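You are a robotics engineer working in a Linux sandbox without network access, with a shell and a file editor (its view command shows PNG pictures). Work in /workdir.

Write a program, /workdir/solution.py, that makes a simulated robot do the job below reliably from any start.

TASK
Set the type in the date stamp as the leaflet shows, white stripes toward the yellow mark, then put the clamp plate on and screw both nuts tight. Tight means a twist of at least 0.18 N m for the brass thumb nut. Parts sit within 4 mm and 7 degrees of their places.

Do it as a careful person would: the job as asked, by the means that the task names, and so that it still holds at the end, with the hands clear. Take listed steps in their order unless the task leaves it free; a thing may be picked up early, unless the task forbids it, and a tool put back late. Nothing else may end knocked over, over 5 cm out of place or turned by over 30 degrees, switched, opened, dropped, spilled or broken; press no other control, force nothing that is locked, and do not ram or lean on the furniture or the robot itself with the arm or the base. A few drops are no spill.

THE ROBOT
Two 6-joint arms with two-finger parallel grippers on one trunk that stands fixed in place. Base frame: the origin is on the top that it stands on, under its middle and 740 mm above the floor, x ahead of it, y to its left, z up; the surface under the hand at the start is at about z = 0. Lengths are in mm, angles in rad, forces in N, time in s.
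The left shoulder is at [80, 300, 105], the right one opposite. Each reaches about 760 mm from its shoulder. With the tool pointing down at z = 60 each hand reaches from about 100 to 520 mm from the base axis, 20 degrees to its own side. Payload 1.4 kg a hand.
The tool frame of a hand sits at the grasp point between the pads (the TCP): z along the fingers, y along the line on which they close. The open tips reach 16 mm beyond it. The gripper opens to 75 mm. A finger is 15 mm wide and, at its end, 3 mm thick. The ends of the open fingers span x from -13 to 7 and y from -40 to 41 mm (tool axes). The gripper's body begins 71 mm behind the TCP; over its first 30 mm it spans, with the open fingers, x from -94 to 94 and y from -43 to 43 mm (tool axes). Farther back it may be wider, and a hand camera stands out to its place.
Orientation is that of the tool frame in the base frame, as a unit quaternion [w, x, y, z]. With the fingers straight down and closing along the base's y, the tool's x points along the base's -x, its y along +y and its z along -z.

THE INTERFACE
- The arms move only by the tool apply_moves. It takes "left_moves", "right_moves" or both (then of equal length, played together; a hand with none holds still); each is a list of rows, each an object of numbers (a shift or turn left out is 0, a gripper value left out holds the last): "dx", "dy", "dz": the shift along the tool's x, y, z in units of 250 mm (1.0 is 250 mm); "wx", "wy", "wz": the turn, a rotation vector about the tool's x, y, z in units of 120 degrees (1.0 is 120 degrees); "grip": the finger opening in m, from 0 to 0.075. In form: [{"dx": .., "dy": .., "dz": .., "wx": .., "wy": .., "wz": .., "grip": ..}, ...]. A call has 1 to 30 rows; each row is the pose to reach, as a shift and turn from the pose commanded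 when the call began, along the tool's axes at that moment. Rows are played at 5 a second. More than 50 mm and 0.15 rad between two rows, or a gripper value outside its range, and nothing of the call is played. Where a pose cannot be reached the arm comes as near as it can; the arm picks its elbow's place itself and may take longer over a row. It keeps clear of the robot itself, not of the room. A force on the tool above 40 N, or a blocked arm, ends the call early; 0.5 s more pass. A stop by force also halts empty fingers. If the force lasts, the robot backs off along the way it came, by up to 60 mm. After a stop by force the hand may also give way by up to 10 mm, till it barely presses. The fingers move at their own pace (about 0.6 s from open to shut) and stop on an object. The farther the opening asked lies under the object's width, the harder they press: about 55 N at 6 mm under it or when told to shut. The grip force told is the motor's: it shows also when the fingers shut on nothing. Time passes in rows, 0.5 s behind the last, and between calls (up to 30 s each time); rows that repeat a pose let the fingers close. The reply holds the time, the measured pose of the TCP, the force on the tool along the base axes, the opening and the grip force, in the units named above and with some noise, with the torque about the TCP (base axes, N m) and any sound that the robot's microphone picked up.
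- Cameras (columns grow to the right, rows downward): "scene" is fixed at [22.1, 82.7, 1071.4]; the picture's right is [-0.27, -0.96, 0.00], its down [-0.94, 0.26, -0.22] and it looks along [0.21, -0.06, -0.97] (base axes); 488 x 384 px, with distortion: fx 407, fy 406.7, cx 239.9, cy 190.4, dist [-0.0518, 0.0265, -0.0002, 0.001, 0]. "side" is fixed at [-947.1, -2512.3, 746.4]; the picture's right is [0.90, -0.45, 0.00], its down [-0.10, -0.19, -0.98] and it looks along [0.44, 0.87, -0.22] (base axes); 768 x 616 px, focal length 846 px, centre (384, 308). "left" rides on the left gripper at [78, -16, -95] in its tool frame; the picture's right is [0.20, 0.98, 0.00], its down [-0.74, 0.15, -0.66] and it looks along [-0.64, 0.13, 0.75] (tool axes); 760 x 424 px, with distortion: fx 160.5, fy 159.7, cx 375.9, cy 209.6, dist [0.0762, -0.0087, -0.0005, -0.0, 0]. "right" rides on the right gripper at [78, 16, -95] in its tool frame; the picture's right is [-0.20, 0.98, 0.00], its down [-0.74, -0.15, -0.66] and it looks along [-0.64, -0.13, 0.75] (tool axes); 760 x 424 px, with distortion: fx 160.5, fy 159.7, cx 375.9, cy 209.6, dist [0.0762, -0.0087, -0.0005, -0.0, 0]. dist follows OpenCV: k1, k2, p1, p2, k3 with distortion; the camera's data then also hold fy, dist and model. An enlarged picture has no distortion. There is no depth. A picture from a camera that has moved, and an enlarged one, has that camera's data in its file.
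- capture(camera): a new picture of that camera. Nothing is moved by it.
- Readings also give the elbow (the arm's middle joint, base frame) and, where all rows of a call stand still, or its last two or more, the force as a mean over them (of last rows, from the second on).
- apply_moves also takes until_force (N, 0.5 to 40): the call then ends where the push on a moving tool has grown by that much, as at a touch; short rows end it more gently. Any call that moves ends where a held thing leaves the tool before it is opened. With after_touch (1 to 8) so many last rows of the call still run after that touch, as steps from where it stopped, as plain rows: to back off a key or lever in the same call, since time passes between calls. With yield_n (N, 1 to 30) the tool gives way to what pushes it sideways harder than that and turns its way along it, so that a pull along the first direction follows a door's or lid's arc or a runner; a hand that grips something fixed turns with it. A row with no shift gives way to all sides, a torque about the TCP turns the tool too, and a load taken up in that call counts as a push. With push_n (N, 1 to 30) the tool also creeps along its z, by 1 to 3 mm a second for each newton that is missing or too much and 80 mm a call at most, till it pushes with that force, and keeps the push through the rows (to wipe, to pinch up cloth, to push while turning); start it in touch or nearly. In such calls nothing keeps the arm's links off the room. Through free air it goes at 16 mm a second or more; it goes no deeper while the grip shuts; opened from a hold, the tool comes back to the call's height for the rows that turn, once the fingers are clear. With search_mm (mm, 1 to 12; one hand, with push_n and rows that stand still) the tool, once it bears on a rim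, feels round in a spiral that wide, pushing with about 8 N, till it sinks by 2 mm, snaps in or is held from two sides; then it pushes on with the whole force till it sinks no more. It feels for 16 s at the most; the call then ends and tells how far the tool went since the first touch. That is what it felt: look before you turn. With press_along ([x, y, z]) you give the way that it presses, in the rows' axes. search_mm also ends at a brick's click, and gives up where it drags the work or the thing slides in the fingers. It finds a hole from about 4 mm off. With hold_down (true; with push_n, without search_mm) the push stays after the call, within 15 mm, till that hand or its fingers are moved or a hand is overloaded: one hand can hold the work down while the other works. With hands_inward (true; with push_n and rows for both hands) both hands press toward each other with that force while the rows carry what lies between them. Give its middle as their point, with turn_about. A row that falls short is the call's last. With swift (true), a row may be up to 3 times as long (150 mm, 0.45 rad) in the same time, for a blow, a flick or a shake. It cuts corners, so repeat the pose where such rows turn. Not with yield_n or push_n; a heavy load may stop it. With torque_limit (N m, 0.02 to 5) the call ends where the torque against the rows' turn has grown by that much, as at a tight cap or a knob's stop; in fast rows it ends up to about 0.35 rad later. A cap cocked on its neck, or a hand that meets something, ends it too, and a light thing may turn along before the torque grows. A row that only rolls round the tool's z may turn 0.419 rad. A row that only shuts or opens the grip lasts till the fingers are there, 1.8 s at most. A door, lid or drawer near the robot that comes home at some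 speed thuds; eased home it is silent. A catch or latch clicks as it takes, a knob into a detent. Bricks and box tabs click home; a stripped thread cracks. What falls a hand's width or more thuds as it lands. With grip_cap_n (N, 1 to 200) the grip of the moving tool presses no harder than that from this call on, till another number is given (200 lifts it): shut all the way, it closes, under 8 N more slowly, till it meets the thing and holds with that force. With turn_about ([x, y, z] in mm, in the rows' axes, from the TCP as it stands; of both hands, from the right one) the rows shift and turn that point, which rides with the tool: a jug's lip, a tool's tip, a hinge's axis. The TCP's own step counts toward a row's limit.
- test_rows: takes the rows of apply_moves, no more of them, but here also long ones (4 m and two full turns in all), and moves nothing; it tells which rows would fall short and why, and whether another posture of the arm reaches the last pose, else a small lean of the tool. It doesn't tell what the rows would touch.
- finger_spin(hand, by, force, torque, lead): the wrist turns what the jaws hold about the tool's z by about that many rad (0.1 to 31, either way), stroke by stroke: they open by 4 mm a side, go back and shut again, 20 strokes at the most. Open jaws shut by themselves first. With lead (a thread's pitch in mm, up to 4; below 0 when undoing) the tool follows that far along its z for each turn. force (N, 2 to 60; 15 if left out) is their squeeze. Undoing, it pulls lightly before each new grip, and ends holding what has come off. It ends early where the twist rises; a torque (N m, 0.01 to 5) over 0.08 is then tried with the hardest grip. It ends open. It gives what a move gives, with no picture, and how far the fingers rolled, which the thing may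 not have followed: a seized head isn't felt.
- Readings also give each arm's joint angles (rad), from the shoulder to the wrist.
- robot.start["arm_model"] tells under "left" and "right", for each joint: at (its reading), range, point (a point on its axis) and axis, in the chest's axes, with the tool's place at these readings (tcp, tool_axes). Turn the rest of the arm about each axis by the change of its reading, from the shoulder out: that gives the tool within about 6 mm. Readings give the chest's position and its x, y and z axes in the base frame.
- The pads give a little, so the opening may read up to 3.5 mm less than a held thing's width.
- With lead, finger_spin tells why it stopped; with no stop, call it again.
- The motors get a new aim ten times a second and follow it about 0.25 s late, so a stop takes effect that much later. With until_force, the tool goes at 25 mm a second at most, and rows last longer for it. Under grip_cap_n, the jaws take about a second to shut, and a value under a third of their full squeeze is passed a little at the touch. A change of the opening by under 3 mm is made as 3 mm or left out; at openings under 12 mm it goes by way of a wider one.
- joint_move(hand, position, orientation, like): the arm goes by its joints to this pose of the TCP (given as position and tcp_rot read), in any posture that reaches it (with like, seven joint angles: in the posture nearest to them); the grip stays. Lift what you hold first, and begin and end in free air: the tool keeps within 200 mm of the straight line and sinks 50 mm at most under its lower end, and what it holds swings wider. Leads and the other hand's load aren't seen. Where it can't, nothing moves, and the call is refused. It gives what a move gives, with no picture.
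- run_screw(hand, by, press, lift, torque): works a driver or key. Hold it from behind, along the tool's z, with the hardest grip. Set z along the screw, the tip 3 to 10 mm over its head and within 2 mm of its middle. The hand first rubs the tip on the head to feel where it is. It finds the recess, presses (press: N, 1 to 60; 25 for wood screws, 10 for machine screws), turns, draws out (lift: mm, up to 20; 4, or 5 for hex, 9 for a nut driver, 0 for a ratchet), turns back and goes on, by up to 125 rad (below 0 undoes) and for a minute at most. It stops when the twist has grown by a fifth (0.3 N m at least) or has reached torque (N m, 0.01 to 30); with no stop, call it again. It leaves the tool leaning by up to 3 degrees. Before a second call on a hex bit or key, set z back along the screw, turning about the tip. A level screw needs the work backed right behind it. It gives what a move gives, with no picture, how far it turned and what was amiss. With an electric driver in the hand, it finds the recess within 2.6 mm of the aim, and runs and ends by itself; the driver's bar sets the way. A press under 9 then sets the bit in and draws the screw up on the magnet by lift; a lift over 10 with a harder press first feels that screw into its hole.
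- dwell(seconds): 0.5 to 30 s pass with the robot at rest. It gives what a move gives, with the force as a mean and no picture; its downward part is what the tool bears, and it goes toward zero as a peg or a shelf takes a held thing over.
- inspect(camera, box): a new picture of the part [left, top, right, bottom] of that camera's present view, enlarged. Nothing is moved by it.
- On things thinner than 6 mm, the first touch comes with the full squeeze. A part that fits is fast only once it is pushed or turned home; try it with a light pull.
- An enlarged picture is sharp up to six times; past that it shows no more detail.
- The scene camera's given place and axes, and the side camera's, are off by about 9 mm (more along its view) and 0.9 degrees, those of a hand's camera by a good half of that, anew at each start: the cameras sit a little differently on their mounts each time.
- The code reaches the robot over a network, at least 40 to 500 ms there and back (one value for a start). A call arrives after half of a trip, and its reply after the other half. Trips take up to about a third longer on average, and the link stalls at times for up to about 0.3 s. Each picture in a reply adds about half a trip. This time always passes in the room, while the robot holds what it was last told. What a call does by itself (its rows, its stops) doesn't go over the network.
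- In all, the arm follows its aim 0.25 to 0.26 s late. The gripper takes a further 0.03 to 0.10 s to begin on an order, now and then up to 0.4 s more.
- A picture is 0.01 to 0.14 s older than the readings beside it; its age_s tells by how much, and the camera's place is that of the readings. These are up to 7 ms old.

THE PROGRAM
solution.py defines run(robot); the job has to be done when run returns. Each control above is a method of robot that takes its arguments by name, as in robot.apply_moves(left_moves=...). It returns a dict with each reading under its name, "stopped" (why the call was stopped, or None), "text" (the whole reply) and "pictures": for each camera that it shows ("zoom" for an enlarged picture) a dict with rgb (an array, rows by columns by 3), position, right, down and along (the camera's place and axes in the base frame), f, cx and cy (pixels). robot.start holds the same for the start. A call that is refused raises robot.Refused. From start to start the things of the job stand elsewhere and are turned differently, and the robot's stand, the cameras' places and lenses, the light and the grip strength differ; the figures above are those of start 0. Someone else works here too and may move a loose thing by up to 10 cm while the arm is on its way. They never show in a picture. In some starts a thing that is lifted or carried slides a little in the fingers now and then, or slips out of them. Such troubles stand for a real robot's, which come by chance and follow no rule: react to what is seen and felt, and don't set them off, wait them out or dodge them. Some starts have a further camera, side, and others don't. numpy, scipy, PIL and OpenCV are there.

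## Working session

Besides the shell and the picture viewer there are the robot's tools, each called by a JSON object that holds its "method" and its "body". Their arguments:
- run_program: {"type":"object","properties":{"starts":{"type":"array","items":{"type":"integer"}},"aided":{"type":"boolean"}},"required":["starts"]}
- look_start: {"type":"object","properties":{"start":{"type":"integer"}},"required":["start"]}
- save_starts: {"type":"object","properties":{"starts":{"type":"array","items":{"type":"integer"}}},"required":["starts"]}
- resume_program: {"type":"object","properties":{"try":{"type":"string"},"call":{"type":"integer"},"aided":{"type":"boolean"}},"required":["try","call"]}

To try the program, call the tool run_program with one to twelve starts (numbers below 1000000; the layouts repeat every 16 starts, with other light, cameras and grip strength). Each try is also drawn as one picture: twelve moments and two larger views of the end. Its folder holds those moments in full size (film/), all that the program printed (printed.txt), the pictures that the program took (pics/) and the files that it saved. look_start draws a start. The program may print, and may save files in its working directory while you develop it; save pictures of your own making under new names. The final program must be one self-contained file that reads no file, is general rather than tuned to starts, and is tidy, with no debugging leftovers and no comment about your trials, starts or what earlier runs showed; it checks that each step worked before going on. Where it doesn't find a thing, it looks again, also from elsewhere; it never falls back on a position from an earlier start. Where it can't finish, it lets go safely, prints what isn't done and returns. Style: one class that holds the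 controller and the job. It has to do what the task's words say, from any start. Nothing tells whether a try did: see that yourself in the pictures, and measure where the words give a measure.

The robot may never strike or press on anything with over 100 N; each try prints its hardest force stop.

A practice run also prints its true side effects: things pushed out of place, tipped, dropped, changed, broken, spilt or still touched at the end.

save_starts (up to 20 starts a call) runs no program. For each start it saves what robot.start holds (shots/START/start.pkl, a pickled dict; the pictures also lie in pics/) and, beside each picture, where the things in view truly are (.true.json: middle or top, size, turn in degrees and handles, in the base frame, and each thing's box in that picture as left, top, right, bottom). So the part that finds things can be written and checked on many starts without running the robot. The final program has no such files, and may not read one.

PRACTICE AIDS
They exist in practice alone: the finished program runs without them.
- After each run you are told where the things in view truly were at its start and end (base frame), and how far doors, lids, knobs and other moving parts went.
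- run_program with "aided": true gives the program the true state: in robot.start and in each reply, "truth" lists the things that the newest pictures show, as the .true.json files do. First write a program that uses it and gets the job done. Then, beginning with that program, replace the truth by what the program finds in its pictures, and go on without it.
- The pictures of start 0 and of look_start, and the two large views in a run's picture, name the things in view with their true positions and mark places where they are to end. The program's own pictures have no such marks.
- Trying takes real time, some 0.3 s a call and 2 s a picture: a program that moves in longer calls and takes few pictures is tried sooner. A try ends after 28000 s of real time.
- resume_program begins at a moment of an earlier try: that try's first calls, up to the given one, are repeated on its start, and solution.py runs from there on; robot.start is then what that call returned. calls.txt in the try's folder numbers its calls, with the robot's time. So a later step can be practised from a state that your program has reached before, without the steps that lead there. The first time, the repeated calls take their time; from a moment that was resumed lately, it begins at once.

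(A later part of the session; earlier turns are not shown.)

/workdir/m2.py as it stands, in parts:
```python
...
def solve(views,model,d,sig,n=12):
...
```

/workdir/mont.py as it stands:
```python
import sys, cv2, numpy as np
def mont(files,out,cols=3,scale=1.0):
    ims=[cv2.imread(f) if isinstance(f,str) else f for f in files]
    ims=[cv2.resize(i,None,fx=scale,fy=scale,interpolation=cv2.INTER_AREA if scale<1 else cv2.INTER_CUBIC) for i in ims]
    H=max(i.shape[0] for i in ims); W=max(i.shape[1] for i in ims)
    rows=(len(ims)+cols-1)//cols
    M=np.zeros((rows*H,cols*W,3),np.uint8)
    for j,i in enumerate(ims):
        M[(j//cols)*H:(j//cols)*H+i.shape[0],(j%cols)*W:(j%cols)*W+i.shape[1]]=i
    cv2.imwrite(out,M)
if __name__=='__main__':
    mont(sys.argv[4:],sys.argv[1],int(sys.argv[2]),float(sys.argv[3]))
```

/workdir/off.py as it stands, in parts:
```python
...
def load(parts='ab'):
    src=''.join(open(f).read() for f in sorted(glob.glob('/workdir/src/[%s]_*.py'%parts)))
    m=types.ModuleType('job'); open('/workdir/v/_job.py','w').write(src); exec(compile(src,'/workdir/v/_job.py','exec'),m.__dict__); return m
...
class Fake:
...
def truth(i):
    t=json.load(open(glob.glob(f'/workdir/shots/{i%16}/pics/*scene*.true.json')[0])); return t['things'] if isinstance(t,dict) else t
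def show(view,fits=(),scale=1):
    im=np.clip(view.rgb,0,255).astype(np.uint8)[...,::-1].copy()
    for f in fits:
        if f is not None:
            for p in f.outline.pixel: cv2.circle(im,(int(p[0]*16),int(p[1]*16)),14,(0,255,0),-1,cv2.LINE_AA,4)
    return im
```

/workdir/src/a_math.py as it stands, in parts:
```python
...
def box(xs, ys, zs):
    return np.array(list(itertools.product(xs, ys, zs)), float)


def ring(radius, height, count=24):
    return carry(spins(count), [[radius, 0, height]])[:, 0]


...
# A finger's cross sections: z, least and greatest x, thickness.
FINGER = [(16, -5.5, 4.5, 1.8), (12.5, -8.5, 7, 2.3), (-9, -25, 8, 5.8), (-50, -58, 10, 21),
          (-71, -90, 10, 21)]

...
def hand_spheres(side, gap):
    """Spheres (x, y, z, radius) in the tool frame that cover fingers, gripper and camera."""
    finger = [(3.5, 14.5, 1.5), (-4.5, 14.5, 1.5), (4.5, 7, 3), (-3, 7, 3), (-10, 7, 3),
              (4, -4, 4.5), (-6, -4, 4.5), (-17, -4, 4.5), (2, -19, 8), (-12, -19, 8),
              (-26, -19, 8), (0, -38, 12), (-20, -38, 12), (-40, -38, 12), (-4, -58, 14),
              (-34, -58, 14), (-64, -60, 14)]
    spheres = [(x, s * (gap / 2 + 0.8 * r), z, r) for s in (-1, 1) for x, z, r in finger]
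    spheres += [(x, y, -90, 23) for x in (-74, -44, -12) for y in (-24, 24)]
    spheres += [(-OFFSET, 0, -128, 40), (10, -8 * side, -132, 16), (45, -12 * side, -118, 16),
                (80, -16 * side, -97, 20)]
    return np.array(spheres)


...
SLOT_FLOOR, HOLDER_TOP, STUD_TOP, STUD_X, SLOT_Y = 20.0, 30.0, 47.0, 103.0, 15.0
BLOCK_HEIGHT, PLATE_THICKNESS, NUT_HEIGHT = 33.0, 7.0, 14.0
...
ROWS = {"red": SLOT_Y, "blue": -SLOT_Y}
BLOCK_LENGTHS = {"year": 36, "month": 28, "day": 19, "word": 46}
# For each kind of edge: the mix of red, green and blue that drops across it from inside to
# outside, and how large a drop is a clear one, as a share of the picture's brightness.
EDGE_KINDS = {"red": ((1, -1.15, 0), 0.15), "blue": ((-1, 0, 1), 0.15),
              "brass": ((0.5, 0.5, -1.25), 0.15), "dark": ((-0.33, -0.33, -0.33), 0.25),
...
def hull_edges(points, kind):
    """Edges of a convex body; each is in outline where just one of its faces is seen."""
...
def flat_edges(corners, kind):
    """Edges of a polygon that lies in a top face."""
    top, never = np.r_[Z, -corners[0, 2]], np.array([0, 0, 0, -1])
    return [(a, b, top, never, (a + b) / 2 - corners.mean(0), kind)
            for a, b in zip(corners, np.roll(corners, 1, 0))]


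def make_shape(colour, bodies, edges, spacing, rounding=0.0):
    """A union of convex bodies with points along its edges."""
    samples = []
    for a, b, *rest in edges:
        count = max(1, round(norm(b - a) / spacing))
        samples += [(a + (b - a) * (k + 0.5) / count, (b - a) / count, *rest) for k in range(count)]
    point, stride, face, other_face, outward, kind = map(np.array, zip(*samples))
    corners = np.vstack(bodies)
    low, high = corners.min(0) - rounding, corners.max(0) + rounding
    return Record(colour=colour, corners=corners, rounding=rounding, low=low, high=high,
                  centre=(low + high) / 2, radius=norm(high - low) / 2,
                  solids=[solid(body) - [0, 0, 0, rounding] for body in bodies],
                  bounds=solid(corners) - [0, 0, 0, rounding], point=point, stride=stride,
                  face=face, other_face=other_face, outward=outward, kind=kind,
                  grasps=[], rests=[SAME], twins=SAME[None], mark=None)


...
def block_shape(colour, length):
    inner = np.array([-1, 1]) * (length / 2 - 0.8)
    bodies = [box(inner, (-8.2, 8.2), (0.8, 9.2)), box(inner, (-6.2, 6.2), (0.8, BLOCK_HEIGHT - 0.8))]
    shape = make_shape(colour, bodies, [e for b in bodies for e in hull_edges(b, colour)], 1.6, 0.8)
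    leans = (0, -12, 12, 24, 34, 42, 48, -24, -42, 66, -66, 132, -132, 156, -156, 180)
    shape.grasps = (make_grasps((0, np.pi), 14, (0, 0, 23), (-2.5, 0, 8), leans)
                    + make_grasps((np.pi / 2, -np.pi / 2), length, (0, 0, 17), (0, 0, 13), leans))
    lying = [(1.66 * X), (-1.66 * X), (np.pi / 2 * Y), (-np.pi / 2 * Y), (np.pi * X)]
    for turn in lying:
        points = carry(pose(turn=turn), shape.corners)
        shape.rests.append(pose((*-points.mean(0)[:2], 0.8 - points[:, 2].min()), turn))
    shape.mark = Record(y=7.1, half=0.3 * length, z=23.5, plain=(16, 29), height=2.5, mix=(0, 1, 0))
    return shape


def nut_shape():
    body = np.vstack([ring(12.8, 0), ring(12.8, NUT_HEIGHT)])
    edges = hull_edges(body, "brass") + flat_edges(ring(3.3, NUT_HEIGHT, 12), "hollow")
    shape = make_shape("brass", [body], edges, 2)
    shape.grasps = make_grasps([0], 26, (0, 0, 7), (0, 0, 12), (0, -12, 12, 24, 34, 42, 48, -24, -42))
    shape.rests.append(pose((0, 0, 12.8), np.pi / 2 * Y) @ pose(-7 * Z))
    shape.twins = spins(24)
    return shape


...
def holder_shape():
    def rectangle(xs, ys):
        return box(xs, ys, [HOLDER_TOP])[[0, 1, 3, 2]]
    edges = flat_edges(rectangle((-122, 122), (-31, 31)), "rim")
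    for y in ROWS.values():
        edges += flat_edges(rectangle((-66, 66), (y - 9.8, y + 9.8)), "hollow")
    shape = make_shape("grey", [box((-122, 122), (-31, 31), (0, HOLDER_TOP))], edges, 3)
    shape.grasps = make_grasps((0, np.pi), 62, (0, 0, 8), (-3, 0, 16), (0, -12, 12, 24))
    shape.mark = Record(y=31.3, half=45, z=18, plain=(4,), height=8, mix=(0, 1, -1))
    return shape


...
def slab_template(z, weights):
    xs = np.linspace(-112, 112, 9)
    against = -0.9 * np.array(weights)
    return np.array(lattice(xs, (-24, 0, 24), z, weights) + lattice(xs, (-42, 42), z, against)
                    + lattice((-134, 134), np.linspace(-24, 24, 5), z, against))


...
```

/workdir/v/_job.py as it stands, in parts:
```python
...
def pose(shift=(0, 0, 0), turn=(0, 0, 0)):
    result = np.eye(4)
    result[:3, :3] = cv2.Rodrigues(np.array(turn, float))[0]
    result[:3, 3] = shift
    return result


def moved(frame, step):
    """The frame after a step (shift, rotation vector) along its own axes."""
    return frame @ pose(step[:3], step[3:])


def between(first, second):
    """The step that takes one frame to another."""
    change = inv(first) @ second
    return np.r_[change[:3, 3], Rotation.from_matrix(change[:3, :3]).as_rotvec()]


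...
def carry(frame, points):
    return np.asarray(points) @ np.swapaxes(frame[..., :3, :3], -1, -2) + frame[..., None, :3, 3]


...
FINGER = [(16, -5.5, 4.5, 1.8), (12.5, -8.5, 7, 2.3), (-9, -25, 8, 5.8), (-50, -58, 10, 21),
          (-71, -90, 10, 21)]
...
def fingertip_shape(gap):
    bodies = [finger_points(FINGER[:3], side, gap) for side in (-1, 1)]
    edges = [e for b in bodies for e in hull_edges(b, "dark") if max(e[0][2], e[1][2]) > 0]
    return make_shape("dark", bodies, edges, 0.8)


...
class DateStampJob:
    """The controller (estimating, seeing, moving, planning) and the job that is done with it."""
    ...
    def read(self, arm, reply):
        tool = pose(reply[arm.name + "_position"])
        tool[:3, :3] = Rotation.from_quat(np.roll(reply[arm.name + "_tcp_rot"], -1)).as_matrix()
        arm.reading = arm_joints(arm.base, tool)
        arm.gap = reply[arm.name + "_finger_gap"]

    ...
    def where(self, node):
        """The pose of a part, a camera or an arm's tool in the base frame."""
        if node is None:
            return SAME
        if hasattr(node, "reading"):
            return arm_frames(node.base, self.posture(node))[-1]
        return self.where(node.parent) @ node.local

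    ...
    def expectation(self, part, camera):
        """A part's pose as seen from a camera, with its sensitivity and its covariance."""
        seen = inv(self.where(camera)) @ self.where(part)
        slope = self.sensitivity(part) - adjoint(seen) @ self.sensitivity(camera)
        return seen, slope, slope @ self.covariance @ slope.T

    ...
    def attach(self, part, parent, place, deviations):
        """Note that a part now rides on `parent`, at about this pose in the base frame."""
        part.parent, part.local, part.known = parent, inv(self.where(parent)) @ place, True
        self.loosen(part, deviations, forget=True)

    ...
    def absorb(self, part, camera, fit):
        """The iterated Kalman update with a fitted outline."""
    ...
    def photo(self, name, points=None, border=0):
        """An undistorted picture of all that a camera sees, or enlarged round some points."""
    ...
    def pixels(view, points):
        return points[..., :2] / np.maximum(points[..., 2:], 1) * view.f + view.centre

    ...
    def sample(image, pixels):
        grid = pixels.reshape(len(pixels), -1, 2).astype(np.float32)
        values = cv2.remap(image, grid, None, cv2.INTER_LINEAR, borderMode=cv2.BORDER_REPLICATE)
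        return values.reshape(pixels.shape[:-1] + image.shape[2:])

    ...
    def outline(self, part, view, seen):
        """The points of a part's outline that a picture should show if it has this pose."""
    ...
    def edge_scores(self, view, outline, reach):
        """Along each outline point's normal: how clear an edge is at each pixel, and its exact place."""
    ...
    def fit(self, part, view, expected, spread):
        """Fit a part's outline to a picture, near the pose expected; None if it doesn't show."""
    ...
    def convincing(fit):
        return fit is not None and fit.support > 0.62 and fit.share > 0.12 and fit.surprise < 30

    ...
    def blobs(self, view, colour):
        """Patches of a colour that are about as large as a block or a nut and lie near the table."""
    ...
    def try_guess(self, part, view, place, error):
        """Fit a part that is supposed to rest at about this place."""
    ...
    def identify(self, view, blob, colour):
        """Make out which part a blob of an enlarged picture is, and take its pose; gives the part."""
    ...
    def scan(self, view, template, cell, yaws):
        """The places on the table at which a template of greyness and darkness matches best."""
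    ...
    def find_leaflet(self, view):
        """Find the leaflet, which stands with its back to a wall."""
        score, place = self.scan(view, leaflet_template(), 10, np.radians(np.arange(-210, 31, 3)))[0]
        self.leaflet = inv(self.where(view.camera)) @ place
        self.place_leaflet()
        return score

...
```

```bash
cd /workdir; cat > t7.py <<'E'
from off import *
from mont import mont
J=load(); ims=[]
for f in sorted(glob.glob('runs/009*/log.pkl')):
    L=pickle.load(open(f,'rb')); i=int(f.split('start')[1].split('/')[0])%16; s=L[0][2]; R=Fake(s); j=J.DateStampJob(R); out=[]
    for name,kw,r,c,tag in L:
        if 'left_position' in r:
            for a in j.arms: j.read(a,r)
        if tag not in('left','right'): continue
        arm=j.arms[tag=='right']; R.next=r['pictures']['zoom']; v=j.photo(tag)
        tips=J.Record(parent=arm,local=J.SAME,state=None,shape=J.fingertip_shape(arm.gap))
        seen,_,sp=j.expectation(tips,v.camera); fit=j.fit(tips,v,seen,sp)
        if fit: out.append('%s %.2f %.0f'%(tag[0],fit.support,fit.surprise))
        if j.convincing(fit): j.absorb(tips,v.camera,fit)
        ims.append(show(v,[fit]))
    print(i,out,[j.cameras[a.name].local[:3,3]-a.mount[:3,3] for a in j.arms])
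mont(ims[:12],'v/a.png',3,.85)
E
python3 t7.py
```

```text
0 ['l 0.88 3', 'r 0.87 2', 'l 0.82 4', 'r 0.78 2'] [array([-1.81,  0.21, -1.5 ]), array([3.45, 4.16, 0.6 ])]
2 ['l 0.95 5', 'r 0.79 3', 'l 0.70 3', 'r 0.78 2'] [array([9.56, 1.9 , 0.79]), array([-4.33, -0.9 ,  4.14])]
3 ['l 0.84 7', 'r 0.48 1', 'l 0.82 3', 'r 0.91 2'] [array([-5.18,  6.14,  6.06]), array([-1.12, -4.12,  2.6 ])]
4 ['l 0.59 7', 'r 0.89 2', 'l 0.65 2', 'r 0.61 1'] [array([ 0.27, -4.76, -2.82]), array([-1.6 ,  2.26, -3.16])]
5 ['l 0.94 3', 'r 0.93 0', 'l 0.82 3', 'r 0.66 3'] [array([ 3.44,  2.47, -3.53]), array([ 0.58, -0.87, -0.28])]
6 ['l 0.94 3', 'r 0.72 1', 'l 0.73 3', 'r 0.78 5'] [array([-0.19,  4.94,  2.28]), array([-1.6 , -0.52, -2.13])]
7 ['l 0.66 2', 'r 0.60 4', 'l 0.82 1', 'r 0.85 2'] [array([2.19, 5.74, 0.82]), array([ 3.17, -0.08,  2.1 ])]
8 ['l 0.92 2', 'r 0.85 2', 'l 0.81 3', 'r 0.79 2'] [array([ 3.63,  0.62, -4.04]), array([-0.44, -3.92, -3.38])]
9 ['l 0.82 2', 'r 0.86 2', 'l 0.56 1', 'r 0.76 2'] [array([-2.89,  4.66,  2.62]), array([ 2.08, -0.15,  1.3 ])]
10 ['l 0.79 7', 'r 0.70 2', 'l 0.75 1', 'r 0.79 2'] [array([-2.37, -1.78,  3.67]), array([ 4.95, -2.53,  2.86])]
11 ['l 0.94 2', 'r 0.94 2', 'l 0.71 2', 'r 0.81 3'] [array([-3.32,  0.  ,  3.4 ]), array([-0.93, -1.71, -3.88])]
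12 ['l 0.93 2', 'r 0.94 5', 'l 0.89 3', 'r 0.81 3'] [array([1.1 , 2.89, 2.43]), array([-4.41, -3.5 , -3.95])]
```

View /workdir/v/a.png

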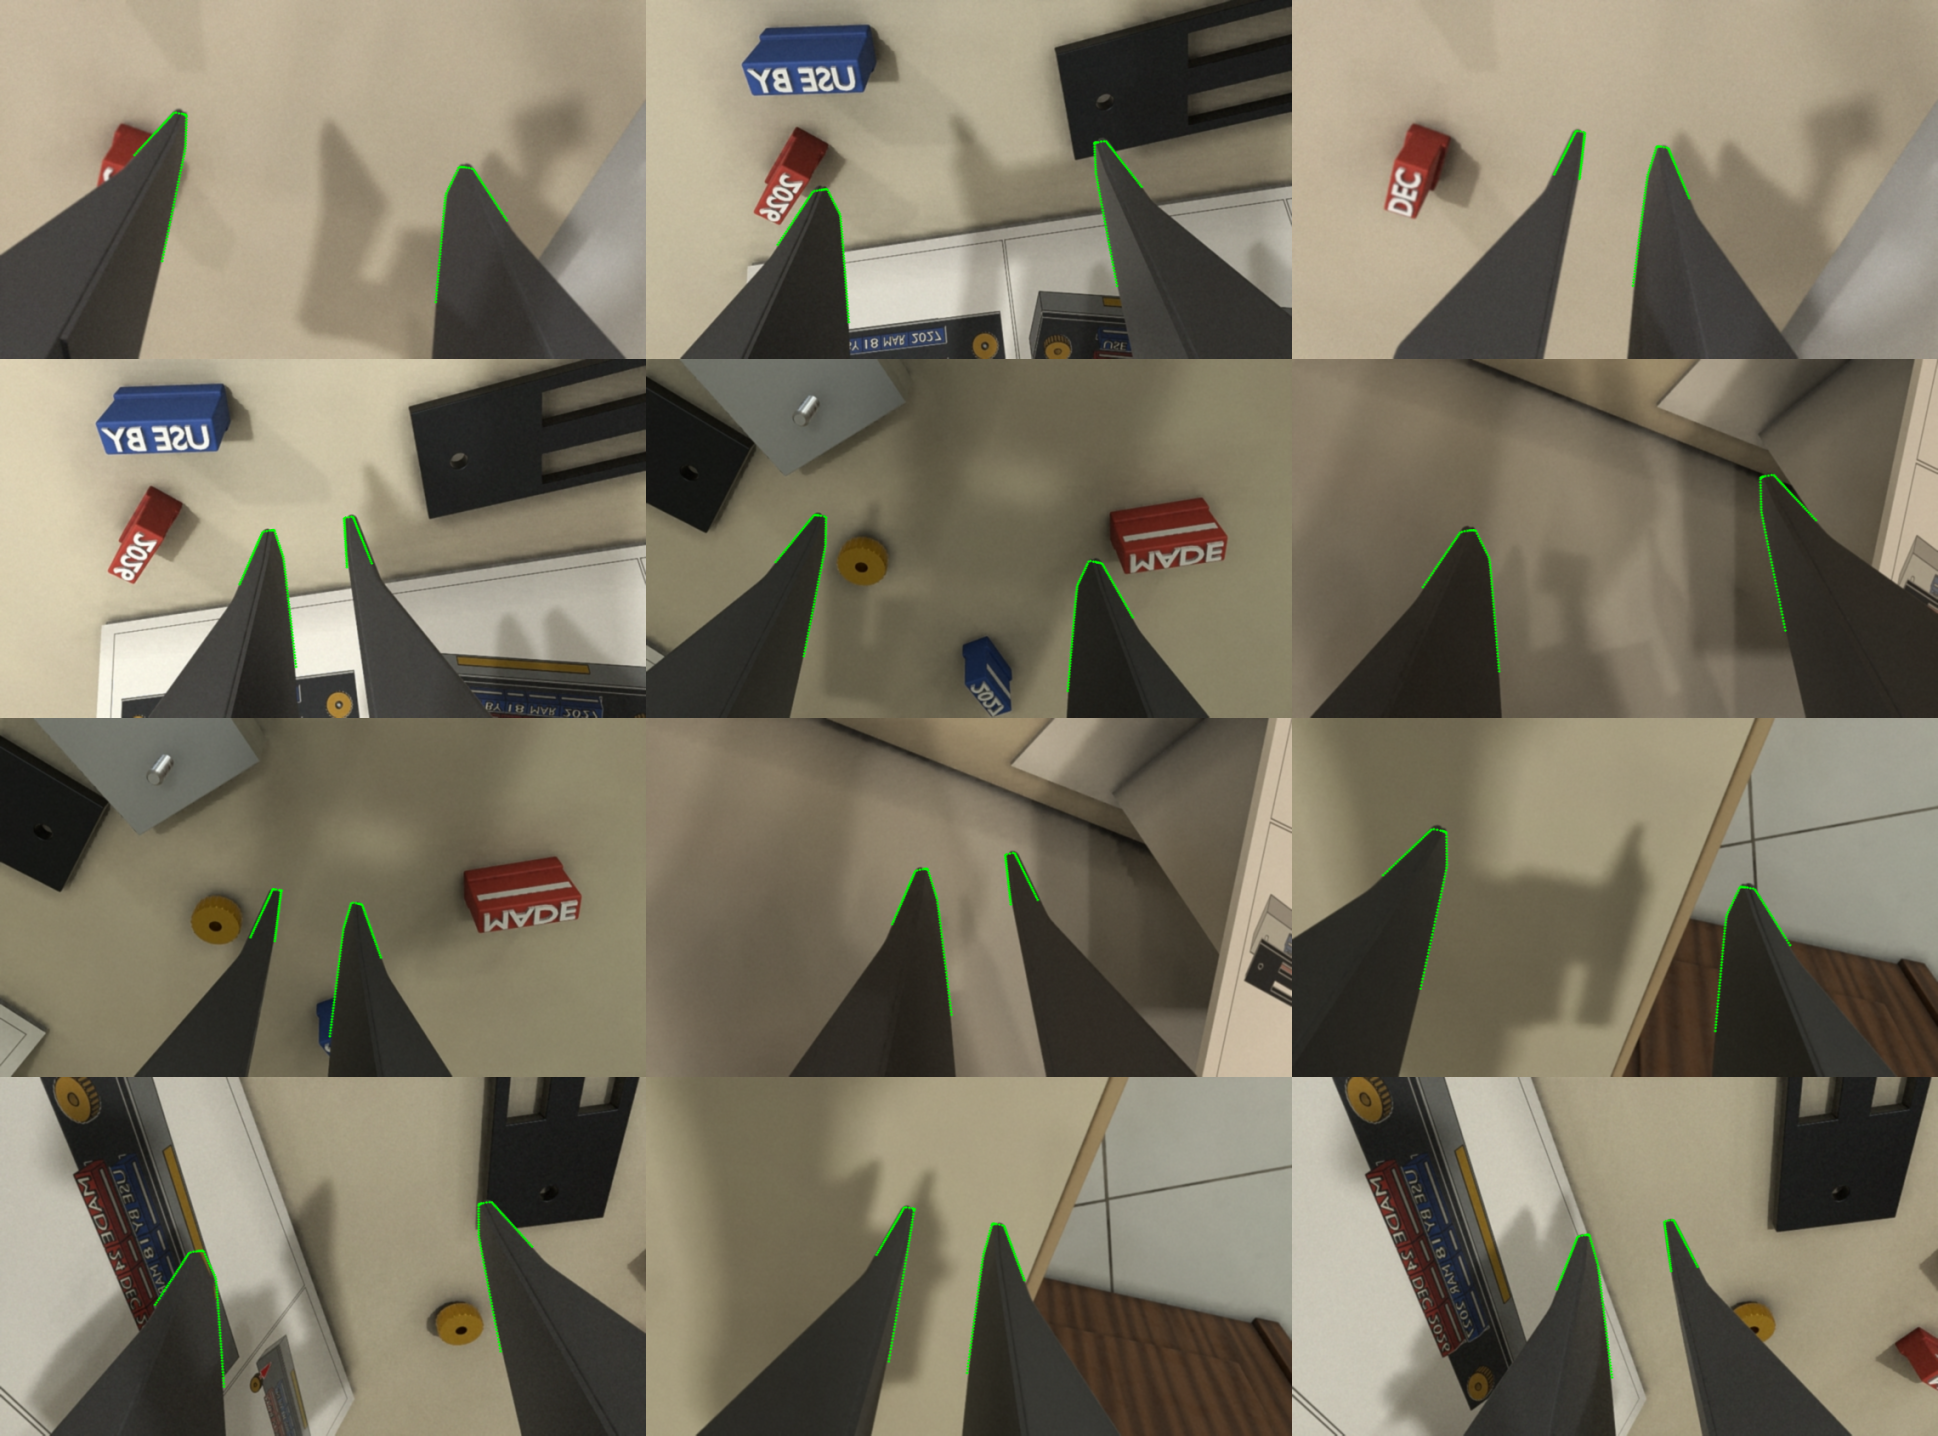

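```bash
cd /workdir; cat > t8.py <<'E'
from off import *
from scipy.optimize import minimize
J=load(); data=[]
for f in sorted(glob.glob('runs/009*/log.pkl')):
    L=pickle.load(open(f,'rb')); s=L[0][2]; R=Fake(s); j=J.DateStampJob(R); vs={'left':[],'right':[]}
    for name,kw,r,c,tag in L:
        if 'left_position' in r:
            for a in j.arms: j.read(a,r)
        if tag not in('left','right'): continue
        arm=j.arms[tag=='right']; R.next=r['pictures']['zoom']; v=j.photo(tag)
        tips=J.Record(parent=arm,local=J.SAME,state=None,shape=J.fingertip_shape(arm.gap))
        seen,_,sp=j.expectation(tips,v.camera); fit=j.fit(tips,v,seen,sp)
        if j.convincing(fit): j.absorb(tips,v.camera,fit)
        vs[tag].append((v,arm.gap))
    for a in j.arms: data.append([j,vs[a.name],np.linalg.inv(j.cameras[a.name].local)])
def cost(x,upd=False):
    J.FINGER[:3]=[(16,-5.5,x[0],x[1]),(x[2],x[3],x[4],x[5]),(-9,x[6],x[7],x[8])]; tot=0
    for d in data:
        j,vs,seen=d; S=[];M=[];W=[]
        for v,g in vs:
            tips=J.Record(state=None,shape=J.fingertip_shape(g)); o=j.outline(tips,v,seen); sc,pl=j.edge_scores(v,o,8); b=(sc/(1+(pl/3)**4)).argmax(1); k=np.arange(len(b))
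            S.append(o.slope);M.append(pl[k,b]);W.append(o.weight*(sc[k,b]>0))
        S=np.vstack(S);M=np.concatenate(M);W=np.concatenate(W); st=np.zeros(6)
        for _ in range(4):
            e=M-S@st; w=S.T*W/(1+(e/1.5)**2)**2; st=np.linalg.solve(w@S+np.diag([.01]*3+[1e9]*3),w@M)
        e=M-S@st; tot+=np.average(np.log1p((e/1.)**2),weights=W)
        if upd: d[2]=J.moved(seen,st)
    return tot/len(data)
x=np.array([4.5,1.8,12.5,-8.5,7,2.3,-25,8,5.8]); print(cost(x,True))
for it in range(2):
    r=minimize(cost,x,method='Nelder-Mead',options=dict(maxfev=250,initial_simplex=np.vstack([x,x+np.eye(9)*.6]))); x=r.x; print(x,cost(x,True),np.mean([np.linalg.inv(d[2])[:3,3] for d in data],0))
E
time python3 t8.py
```

```text
0.7199024529414147
[  5.38   2.88  13.84  -7.8    4.97   2.72 -25.52   5.86   7.11] 0.29762175582006095 [ 78.05   0.45 -95.02]
[  5.15   2.89  13.59  -8.34   4.43   3.57 -25.72   5.67   7.07] 0.28100996807402295 [ 77.84   0.45 -95.02]
real	1m57.346s
user	1m59.629s
sys	0m0.503s
```

```bash
cd /workdir; cat > t9.py <<'E'
from off import *
from mont import mont
J=load(); ims=[]; prof=[]
for i in (1,3):
    L=pickle.load(open(f'runs/007_start{i}/log.pkl','rb')); s=L[0][2]; R=Fake(s); j=J.DateStampJob(R); t=[t for t in truth(i) if 'holder' in t['name']][0]
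    j.attach(j.holder,None,J.pose(t['centre'][:2]+[0],np.radians(t['yaw'])*J.Z),(3,3,.4,.004,.004,.03)); out=[]
    for name,kw,r,c,tag in L:
        if 'left_position' in r:
            for a in j.arms: j.read(a,r)
        if name!='inspect': continue
        R.next=r['pictures']['zoom']; v=j.photo(kw['camera'])
        seen,_,sp=j.expectation(j.holder,v.camera); fit=j.fit(j.holder,v,seen,sp)
        if fit is None: out.append('--'); continue
        out.append('%s %.2f/%.2f/%.0f %.1f'%(kw['camera'][0],fit.support,fit.share,fit.surprise,np.linalg.norm(J.between(seen,fit.seen)[:3])))
        if j.convincing(fit):
            j.absorb(j.holder,v.camera,fit); eye=np.linalg.inv(fit.seen)[:3,3]
            if abs(eye[1])>75:
                x,z=np.meshgrid(np.arange(-125,125,.5),np.arange(35,-5,-.5)); P=np.stack([x,0*x+31*np.sign(eye[1]),z],-1)
                prof.append(np.clip(j.sample(v.rgb,j.pixels(v,J.carry(fit.seen,P))),0,255).astype(np.uint8)[...,::-1])
        else: ims.append(show(v,[fit]))
    print(i,out,[a.offset for a in j.arms],j.where(j.holder)[:3,3],t['centre'])
mont(prof[:24],'v/a.png',3,1.2)
if ims: mont(ims[:9],'v/b.png',3,.8)
E
python3 t9.py
```

```text
1 ['r 1.00/0.91/1 7.8', 'r 1.00/0.85/1 0.9', 'r 0.86/0.63/1 1.6', 'r 0.80/0.97/1 1.9', 'r 0.83/0.83/2 2.3', 'r 0.88/0.89/1 1.7', 'r 0.90/0.88/5 1.5', 'r 0.88/0.89/3 0.9', 'r 0.89/0.89/0 0.3', 'r 0.95/0.84/3 2.6', 'r 0.95/0.92/1 2.7', 'r 0.90/1.00/0 1.1', 'r 0.80/0.89/2 1.2', 'r 0.82/0.99/1 0.7', 'r 0.81/0.84/0 0.4', 'r 0.79/0.83/2 0.9', 'r 0.80/0.81/6 1.7', 'r 0.80/0.84/7 2.1', 'r 0.96/0.81/1 0.9', 'r 0.80/1.00/1 1.5', 'r 0.90/0.90/1 2.1', 'r 0.96/0.98/1 0.5', 'r 0.79/0.95/1 2.0', 'r 1.00/0.89/0 0.4', 'r 1.00/0.90/0 0.2', 'r 1.00/0.90/3 1.1', 'r 0.99/0.87/1 0.8', 'r 0.86/0.80/0 1.3', 'r 0.99/0.83/1 0.7',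 'r 0.92/0.54/1 0.9', 'r 0.91/0.59/0 0.8', 'r 0.98/0.95/1 1.4', 'r 0.77/1.00/0 1.1', 'r 0.76/0.99/0 0.3', 'r 0.75/0.97/2 0.9', 'r 0.74/1.00/5 1.6', 'r 0.96/0.91/0 0.9', 'r 0.74/1.00/1 1.4', 'r 0.82/1.00/1 1.5', 'r 0.91/0.97/1 0.9', 'r 0.99/0.83/1 0.7', 'r 0.78/0.88/1 1.6', 'r 0.82/0.86/1 0.6', 'r 0.86/0.86/6 1.8', 'r 0.85/0.87/2 1.0', 'r 0.87/0.83/1 1.1', 'r 0.75/1.00/1 1.0', 'r 1.00/0.88/1 0.5', 'r 0.94/0.89/0 0.5', 'r 1.00/0.89/1 1.3', 'r 1.00/0.90/1 1.8', 'r 1.00/0.91/5 1.6', 'r 0.99/0.90/1 1.0', 'r 1.00/0.90/0 0.5'] [array([0., 0., 0., 0., 0., 0.]), array([ 0.02,  0.  ,  0.  , -0.02, -0.02, -0.03])] [216.   -58.45   0.01] [214.0, -59.0, 24.0]
3 ['l 0.84/1.00/5 9.3', 'l 0.84/1.00/2 2.4', 'l 0.98/0.86/3 8.0', 'l 0.87/0.82/1 1.0', 'l 0.93/0.64/2 2.0', 'l 0.95/0.83/1 0.6', 'l 0.96/0.85/0 0.5', 'l 0.95/0.85/0 0.3', 'l 0.92/0.81/7 2.2', 'l 0.99/0.99/0 0.8', 'l 0.94/0.93/1 2.0', 'l 0.93/0.64/2 2.7', 'l 0.83/0.84/1 1.7', 'l 0.90/0.80/1 1.8', 'l 0.98/0.91/2 2.3', 'l 0.98/0.93/5 1.5', 'l 0.98/0.89/3 1.0', 'l 0.98/0.92/3 1.2', 'l 0.99/0.97/1 0.9', 'l 0.86/0.86/0 1.5', 'l 0.99/0.92/1 1.6', 'l 0.86/0.86/1 0.4', 'l 0.92/0.62/1 1.3', 'l 0.97/0.90/1 2.3', 'l 0.97/0.91/0 0.4', 'l 0.96/0.89/8 2.1', 'l 0.95/0.91/5 1.8', 'l 0.83/0.90/1 1.5', 'l 0.98/0.72/1 0.8', 'l 0.87/0.83/0 1.0', 'l 0.98/0.80/1 1.2', 'l 0.88/0.96/1 1.4', 'l 0.87/0.80/1 1.1', 'l 0.88/0.76/7 2.0', 'l 0.86/0.77/1 0.4', 'l 0.88/0.76/0 0.2', 'l 0.97/0.89/1 1.1', 'l 0.94/0.84/2 2.5', 'l 0.93/0.62/2 2.4', 'l 0.91/0.77/2 2.4', 'l 0.99/0.88/2 2.3', 'l 0.88/0.85/1 1.7', 'l 0.87/0.84/1 0.6', 'l 0.88/0.86/1 0.7', 'l 0.89/0.84/5 1.7', 'l 0.87/1.00/1 1.5', 'l 0.99/0.85/1 1.0', 'l 0.99/0.81/0 0.3', 'l 0.83/1.00/1 0.6', 'l 0.94/0.49/1 2.0', 'l 0.93/0.55/4 3.0', 'l 0.89/0.57/4 1.8', 'l 0.94/0.57/2 1.1', 'l 0.94/0.55/1 0.7'] [array([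 0.03,  0.01,  0.01,  0.03, -0.02, -0.02]), array([0., 0., 0., 0., 0., 0.])] [290.11 129.86  -0.04] [297.0, 127.0, 24.0]Traceback (most recent call last):
  File "/workdir/t9.py", line 22, in <module>
    mont(prof[:24],'v/a.png',3,1.2)
    ~~~~^^^^^^^^^^^^^^^^^^^^^^^^^^^
  File "/workdir/mont.py", line 5, in mont
    H=max(i.shape[0] for i in ims); W=max(i.shape[1] for i in ims)
ValueError: max() iterable argument is empty
```

```bash
cd /workdir; python3 - <<'E'
import re
s=open('src/a_math.py').read()
s=s.replace("""FINGER = [(16, -5.5, 4.5, 1.8), (12.5, -8.5, 7, 2.3), (-9, -25, 8, 5.8), (-50, -58, 10, 21),
          (-71, -90, 10, 21)]""","""FINGER = [(16, -5.5, 5.1, 2.9), (13.6, -8.3, 5.15, 3.3), (-9, -25.7, 5.7, 7), (-50, -58, 10, 21),
          (-71, -90, 10, 21)]""")
s=s.replace("""    body = np.vstack([ring(12.8, 0), ring(12.8, NUT_HEIGHT)])
    edges = hull_edges(body, "brass") + flat_edges(ring(3.3, NUT_HEIGHT, 12), "hollow")
""","""    body = np.vstack([ring(13.1, 0), ring(13.1, NUT_HEIGHT - 2), ring(12.6, NUT_HEIGHT)])
    edges = [e for e in hull_edges(body, "brass") if e[0][2] + e[1][2] > 0]
    edges += flat_edges(ring(3.4, NUT_HEIGHT, 12), "hollow")
""")
open('src/a_math.py','w').write(s)
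E
cat > t10.py <<'E'
from off import *
from mont import mont
J=load(); prof=[]; bp=[]
def face(j,v,seen,hx,y,z1,k):
    x,z=np.meshgrid(np.arange(-hx,hx,k),np.arange(z1,-5,-k)); P=np.stack([x,0*x+y,z],-1)
    im=np.clip(j.sample(v.rgb,j.pixels(v,J.carry(seen,P))),0,255).astype(np.uint8)[...,::-1].copy()
    for zz in range(0,int(z1),10): im[int((z1-zz)/k),:12]=(0,255,0)
    return im
for f in sorted(glob.glob('runs/009*/log.pkl')):
    L=pickle.load(open(f,'rb')); i=int(f.split('start')[1].split('/')[0])%16; s=L[0][2]; R=Fake(s); j=J.DateStampJob(R); tr=truth(i)
    v0=j.photo('scene'); j.find_leaflet(v0)
    for name,kw,r,c,tag in L:
        if 'left_position' in r:
            for a in j.arms: j.read(a,r)
        if tag in('type holder','clamp plate'):
            part=j.holder if 'holder' in tag else j.plate
            R.next=r['pictures']['zoom']; v=j.photo('scene'); sc,pl=j.scan(v0,J.slab_template(part.shape.high[2],(1,0) if part is j.holder else (0,1)),5,np.radians(np.arange(0,180,4)))[0]
            fit=j.try_guess(part,v,pl,4); print(i,tag,'%.2f'%sc,fit and np.array([fit.support,fit.share,fit.surprise]),end=' ')
            if j.convincing(fit) and part is j.holder:
                eye=np.linalg.inv(fit.seen)[:3,3]
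                if abs(eye[1])>120: prof.append(face(j,v,fit.seen,125,31*np.sign(eye[1]),35,.5))
        if tag in('left','right'):
            R.next=r['pictures']['zoom']; v=j.photo(tag)
            for col in('red','blue'):
                for b in j.blobs(v,col):
                    p=j.identify(v,b,col)
                    if p:
                        seen=np.linalg.inv(j.where(v.camera))@j.where(p); eye=np.linalg.inv(seen)[:3,3]
                        if abs(eye[1])>50: bp.append(face(j,v,seen,26,7*np.sign(eye[1]),38,.25))
    print()
mont([cv2.imread('/dev/null') if 0 else x for x in prof],'v/b.png',3,1.2); mont(bp[:16],'v/c.png',8,1); mont(['v/b.png','v/c.png'],'v/a.png',1,1)
E
python3 t10.py
```

```text
0 type holder 0.99 [0.86 1.   1.58] 0 clamp plate 0.91 [0.94 1.   2.86] 
2 type holder 0.89 [0.97 0.96 2.12] 2 clamp plate 0.94 [0.94 1.   0.6 ] 
3 type holder 0.80 [1.   0.97 5.2 ] 3 clamp plate 0.97 [1.   1.   3.26] 
4 type holder 0.58 None 4 clamp plate 0.74 None 
5 type holder 0.53 [0.99 0.86 1.41] 5 clamp plate 0.99 [0.98 1.   2.35] 
6 type holder 1.00 [0.96 1.   4.67] 6 clamp plate 0.90 [0.98 1.   2.26] 
7 type holder 0.91 [0.95 1.   2.44] 7 clamp plate 0.93 [0.99 1.   3.01] 
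8 type holder 0.47 None 8 clamp plate 0.73 [0.95 0.82 3.51] 
9 type holder 0.98 [0.99 1.   0.62] 9 clamp plate 0.96 [0.97 1.   1.59] 
10 type holder 0.86 [0.99 1.   2.04] 10 clamp plate 0.98 [0.98 1.   2.51] 
11 type holder 0.67 [0.98 0.83 1.89] 11 clamp plate 0.60 [0.57 0.91 0.81] 
12 type holder 0.81 [1.   0.98 4.98] 12 clamp plate 0.98 [0.98 1.   1.46] 
```

View /workdir/v/a.png

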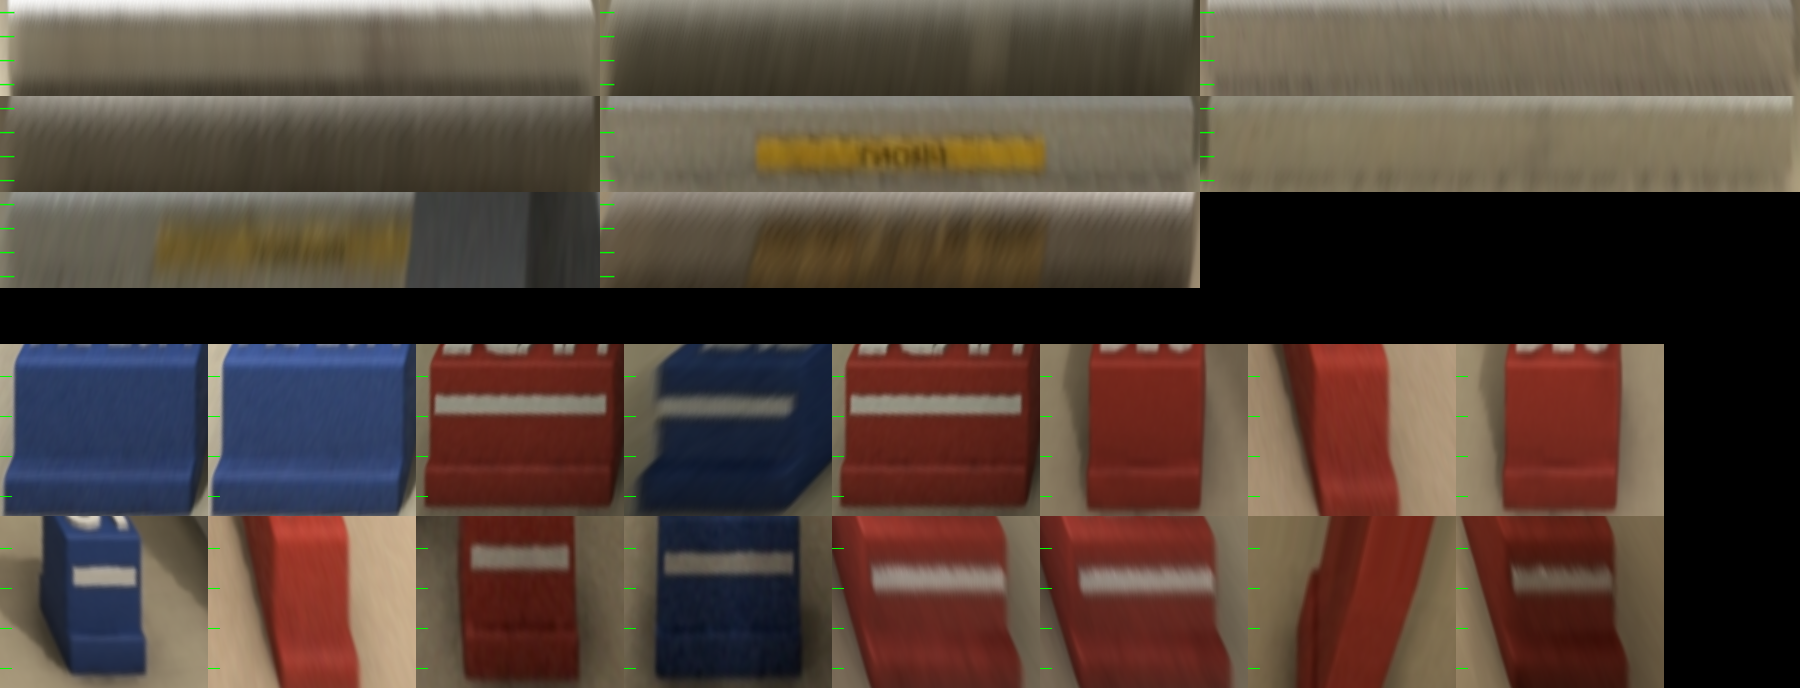

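```bash
cd /workdir; python3 - <<'E'
s=open('src/a_math.py').read()
def rep(a,b):
    global s
    assert a in s,a
    s=s.replace(a,b)
rep("""    finger = [(3.5, 14.5, 1.5), (-4.5, 14.5, 1.5), (4.5, 7, 3), (-3, 7, 3), (-10, 7, 3),
              (4, -4, 4.5), (-6, -4, 4.5), (-17, -4, 4.5), (2, -19, 8), (-12, -19, 8),
              (-26, -19, 8), (0, -38, 12), (-20, -38, 12), (-40, -38, 12), (-4, -58, 14),
              (-34, -58, 14), (-64, -60, 14)]""","""    finger = [(3.5, 14.5, 1.5), (-4.5, 14.5, 1.5), (3, 7, 2.7), (-4, 7, 2.7), (-11, 7, 2.7),
              (2, -4, 4), (-8, -4, 4), (-18, -4, 4), (1, -19, 7), (-13, -19, 7), (-27, -19, 7),
              (0, -38, 11), (-20, -38, 11), (-40, -38, 11), (-4, -58, 14), (-34, -58, 14),
              (-64, -60, 14)]""")
rep("""BLOCK_LENGTHS = {"year": 36, "month": 28, "day": 19, "word": 46}
""","""BLOCK_LENGTHS = {"year": 36, "month": 28, "day": 19, "word": 46}
# The short blocks go in first, while there is room beside them for the fingers.
SETTING_ORDER = ("day", "month", "year", "word")
""")
rep("(0, 0, 23), (-2.5, 0, 8), leans)","(0, 0, 23), (-5, 0, 8), leans)")
rep("""Record(y=7.1, half=0.3 * length, z=23.5, plain=(16, 29), height=2.5, mix=(0, 1, 0))""","""Record(y=7.1, half=0.3 * length, z=23, plain=14, height=4.5, mix=(0, 1, 0))""")
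rep("""Record(y=31.3, half=45, z=18, plain=(4,), height=8, mix=(0, 1, -1))""","""Record(y=31.3, half=52, z=12, plain=26, height=10, mix=(0, 1, -1))""")
rep("""    shape = make_shape("grey", [box((-122, 122), (-31, 31), (0, HOLDER_TOP))], edges, 3)
""","""    studs = [box((x - 3, x + 3), (-3, 3), (HOLDER_TOP, STUD_TOP)) for x in (-STUD_X, STUD_X)]
    shape = make_shape("grey", [box((-122, 122), (-31, 31), (0, HOLDER_TOP)), *studs], edges, 3)
""")
rep("""rounding=rounding, low=low, high=high,
""","""rounding=rounding, top=bodies[0][:, 2].max(),
""")
open('src/a_math.py','w').write(s)
E
cat > t11.py <<'E'
from off import *
J=load()
cal=pickle.load(open('v/cal.pkl','rb'))
def tmpl(g=1.,b=1.,d=1.):
    lattice=J.lattice; xs=np.linspace(-190,190,11); pts=[]
    def row(xs,z,w): return lattice(xs,[-96+.59*z],z,w)
    for z in (18,96,140): pts+=row(xs,z,(g*.5,-.5*d))
    pts+=row(xs,208,(g*.5,0))
    pts+=row((-70,-40,-10,20,85,115,145,175),60,(0,1.6*d))+row((125,155,185),178,(0,1.2*d))
    pts+=lattice(xs,[-114],0,(-1.4*b,0))+lattice((-232,232),(-95,-70),0,(-1.6*b,0))
    return np.array(pts)
js=[]
for i in range(16):
    s=pickle.load(open(f'shots/{i}/start.pkl','rb')); j=J.DateStampJob(Fake(s)); js.append((j,j.photo('scene')))
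for a in [(1,1,1),(.5,.5,1),(1,1,.6)]:
  print(a)
  for i,(j,v) in enumerate(js):
    t=[t for t in truth(i) if 'leaf' in t['name']][0]
    r=j.scan(v,tmpl(*a),10,np.radians(np.arange(-210,31,3)))
    def err(M,mod=360): return np.r_[M[:2,3]-t['centre'][:2],(np.degrees(np.arctan2(M[1,0],M[0,0]))-t['yaw']+mod/2)%mod-mod/2].round().astype(int)
    far=[x[0] for x in r if np.abs(err(x[1])).max()>100]
    print(i,'%.2f/%.2f'%(r[0][0],far[0] if far else 0),err(r[0][1]),end='; ')
  print()
E
python3 t11.py
```

```text
(1, 1, 1)
0 0.55/0.48 [-23   5  -4]; 1 0.84/0.00 [-19  30  -3]; 2 0.76/0.49 [-18  -7  -2]; 3 0.49/0.44 [6 9 2]; 4 0.81/0.47 [24 -9 -4]; 5 0.83/0.56 [ 1 10 -6]; 6 0.80/0.52 [-9 -1  0]; 7 0.54/0.45 [-12  12   0]; 8 0.80/0.62 [-31 -14  -3]; 9 0.81/0.55 [-1  6  0]; 10 0.78/0.55 [-6  0  0]; 11 0.72/0.45 [ 11 -20  -6]; 12 0.74/0.46 [21 10  0]; 13 0.84/0.54 [10  6 -3]; 14 0.89/0.52 [-6 15 -2]; 15 0.85/0.48 [ 0 17 -2]; 
(0.5, 0.5, 1)
0 0.54/0.52 [-23   5  -4]; 1 0.84/0.54 [-29   0  -3]; 2 0.77/0.51 [-18  -7  -2]; 3 0.47/0.44 [16  9  2]; 4 0.85/0.50 [24 -9 -4]; 5 0.87/0.56 [ 1 10 -6]; 6 0.81/0.55 [-9 -1  0]; 7 0.53/0.41 [-12  12   0]; 8 0.85/0.65 [-31 -14  -3]; 9 0.84/0.54 [ 9  6 -3]; 10 0.81/0.64 [-6  0  0]; 11 0.78/0.46 [ 11 -20  -6]; 12 0.79/0.00 [31 20 -3]; 13 0.85/0.56 [10  6 -3]; 14 0.90/0.50 [-6 15 -2]; 15 0.89/0.50 [ 0 17 -2]; 
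(1, 1, 0.6)
0 0.56/0.49 [-23   5  -4]; 1 0.84/0.50 [-29  20  -3]; 2 0.75/0.52 [-18  -7  -2]; 3 0.51/0.46 [6 9 5]; 4 0.79/0.55 [14 -9 -1]; 5 0.83/0.55 [ 1 10  0]; 6 0.78/0.50 [-9 -1  0]; 7 0.55/0.47 [-12  12   0]; 8 0.77/0.60 [-31 -14  -3]; 9 0.80/0.56 [-1  6  0]; 10 0.75/0.49 [-6  0  0]; 11 0.70/0.47 [ 11 -30  -6]; 12 0.70/0.45 [21 10  0]; 13 0.83/0.52 [10  6 -3]; 14 0.88/0.54 [-6 15 -2]; 15 0.83/0.49 [ 0 17 -2]; 
```

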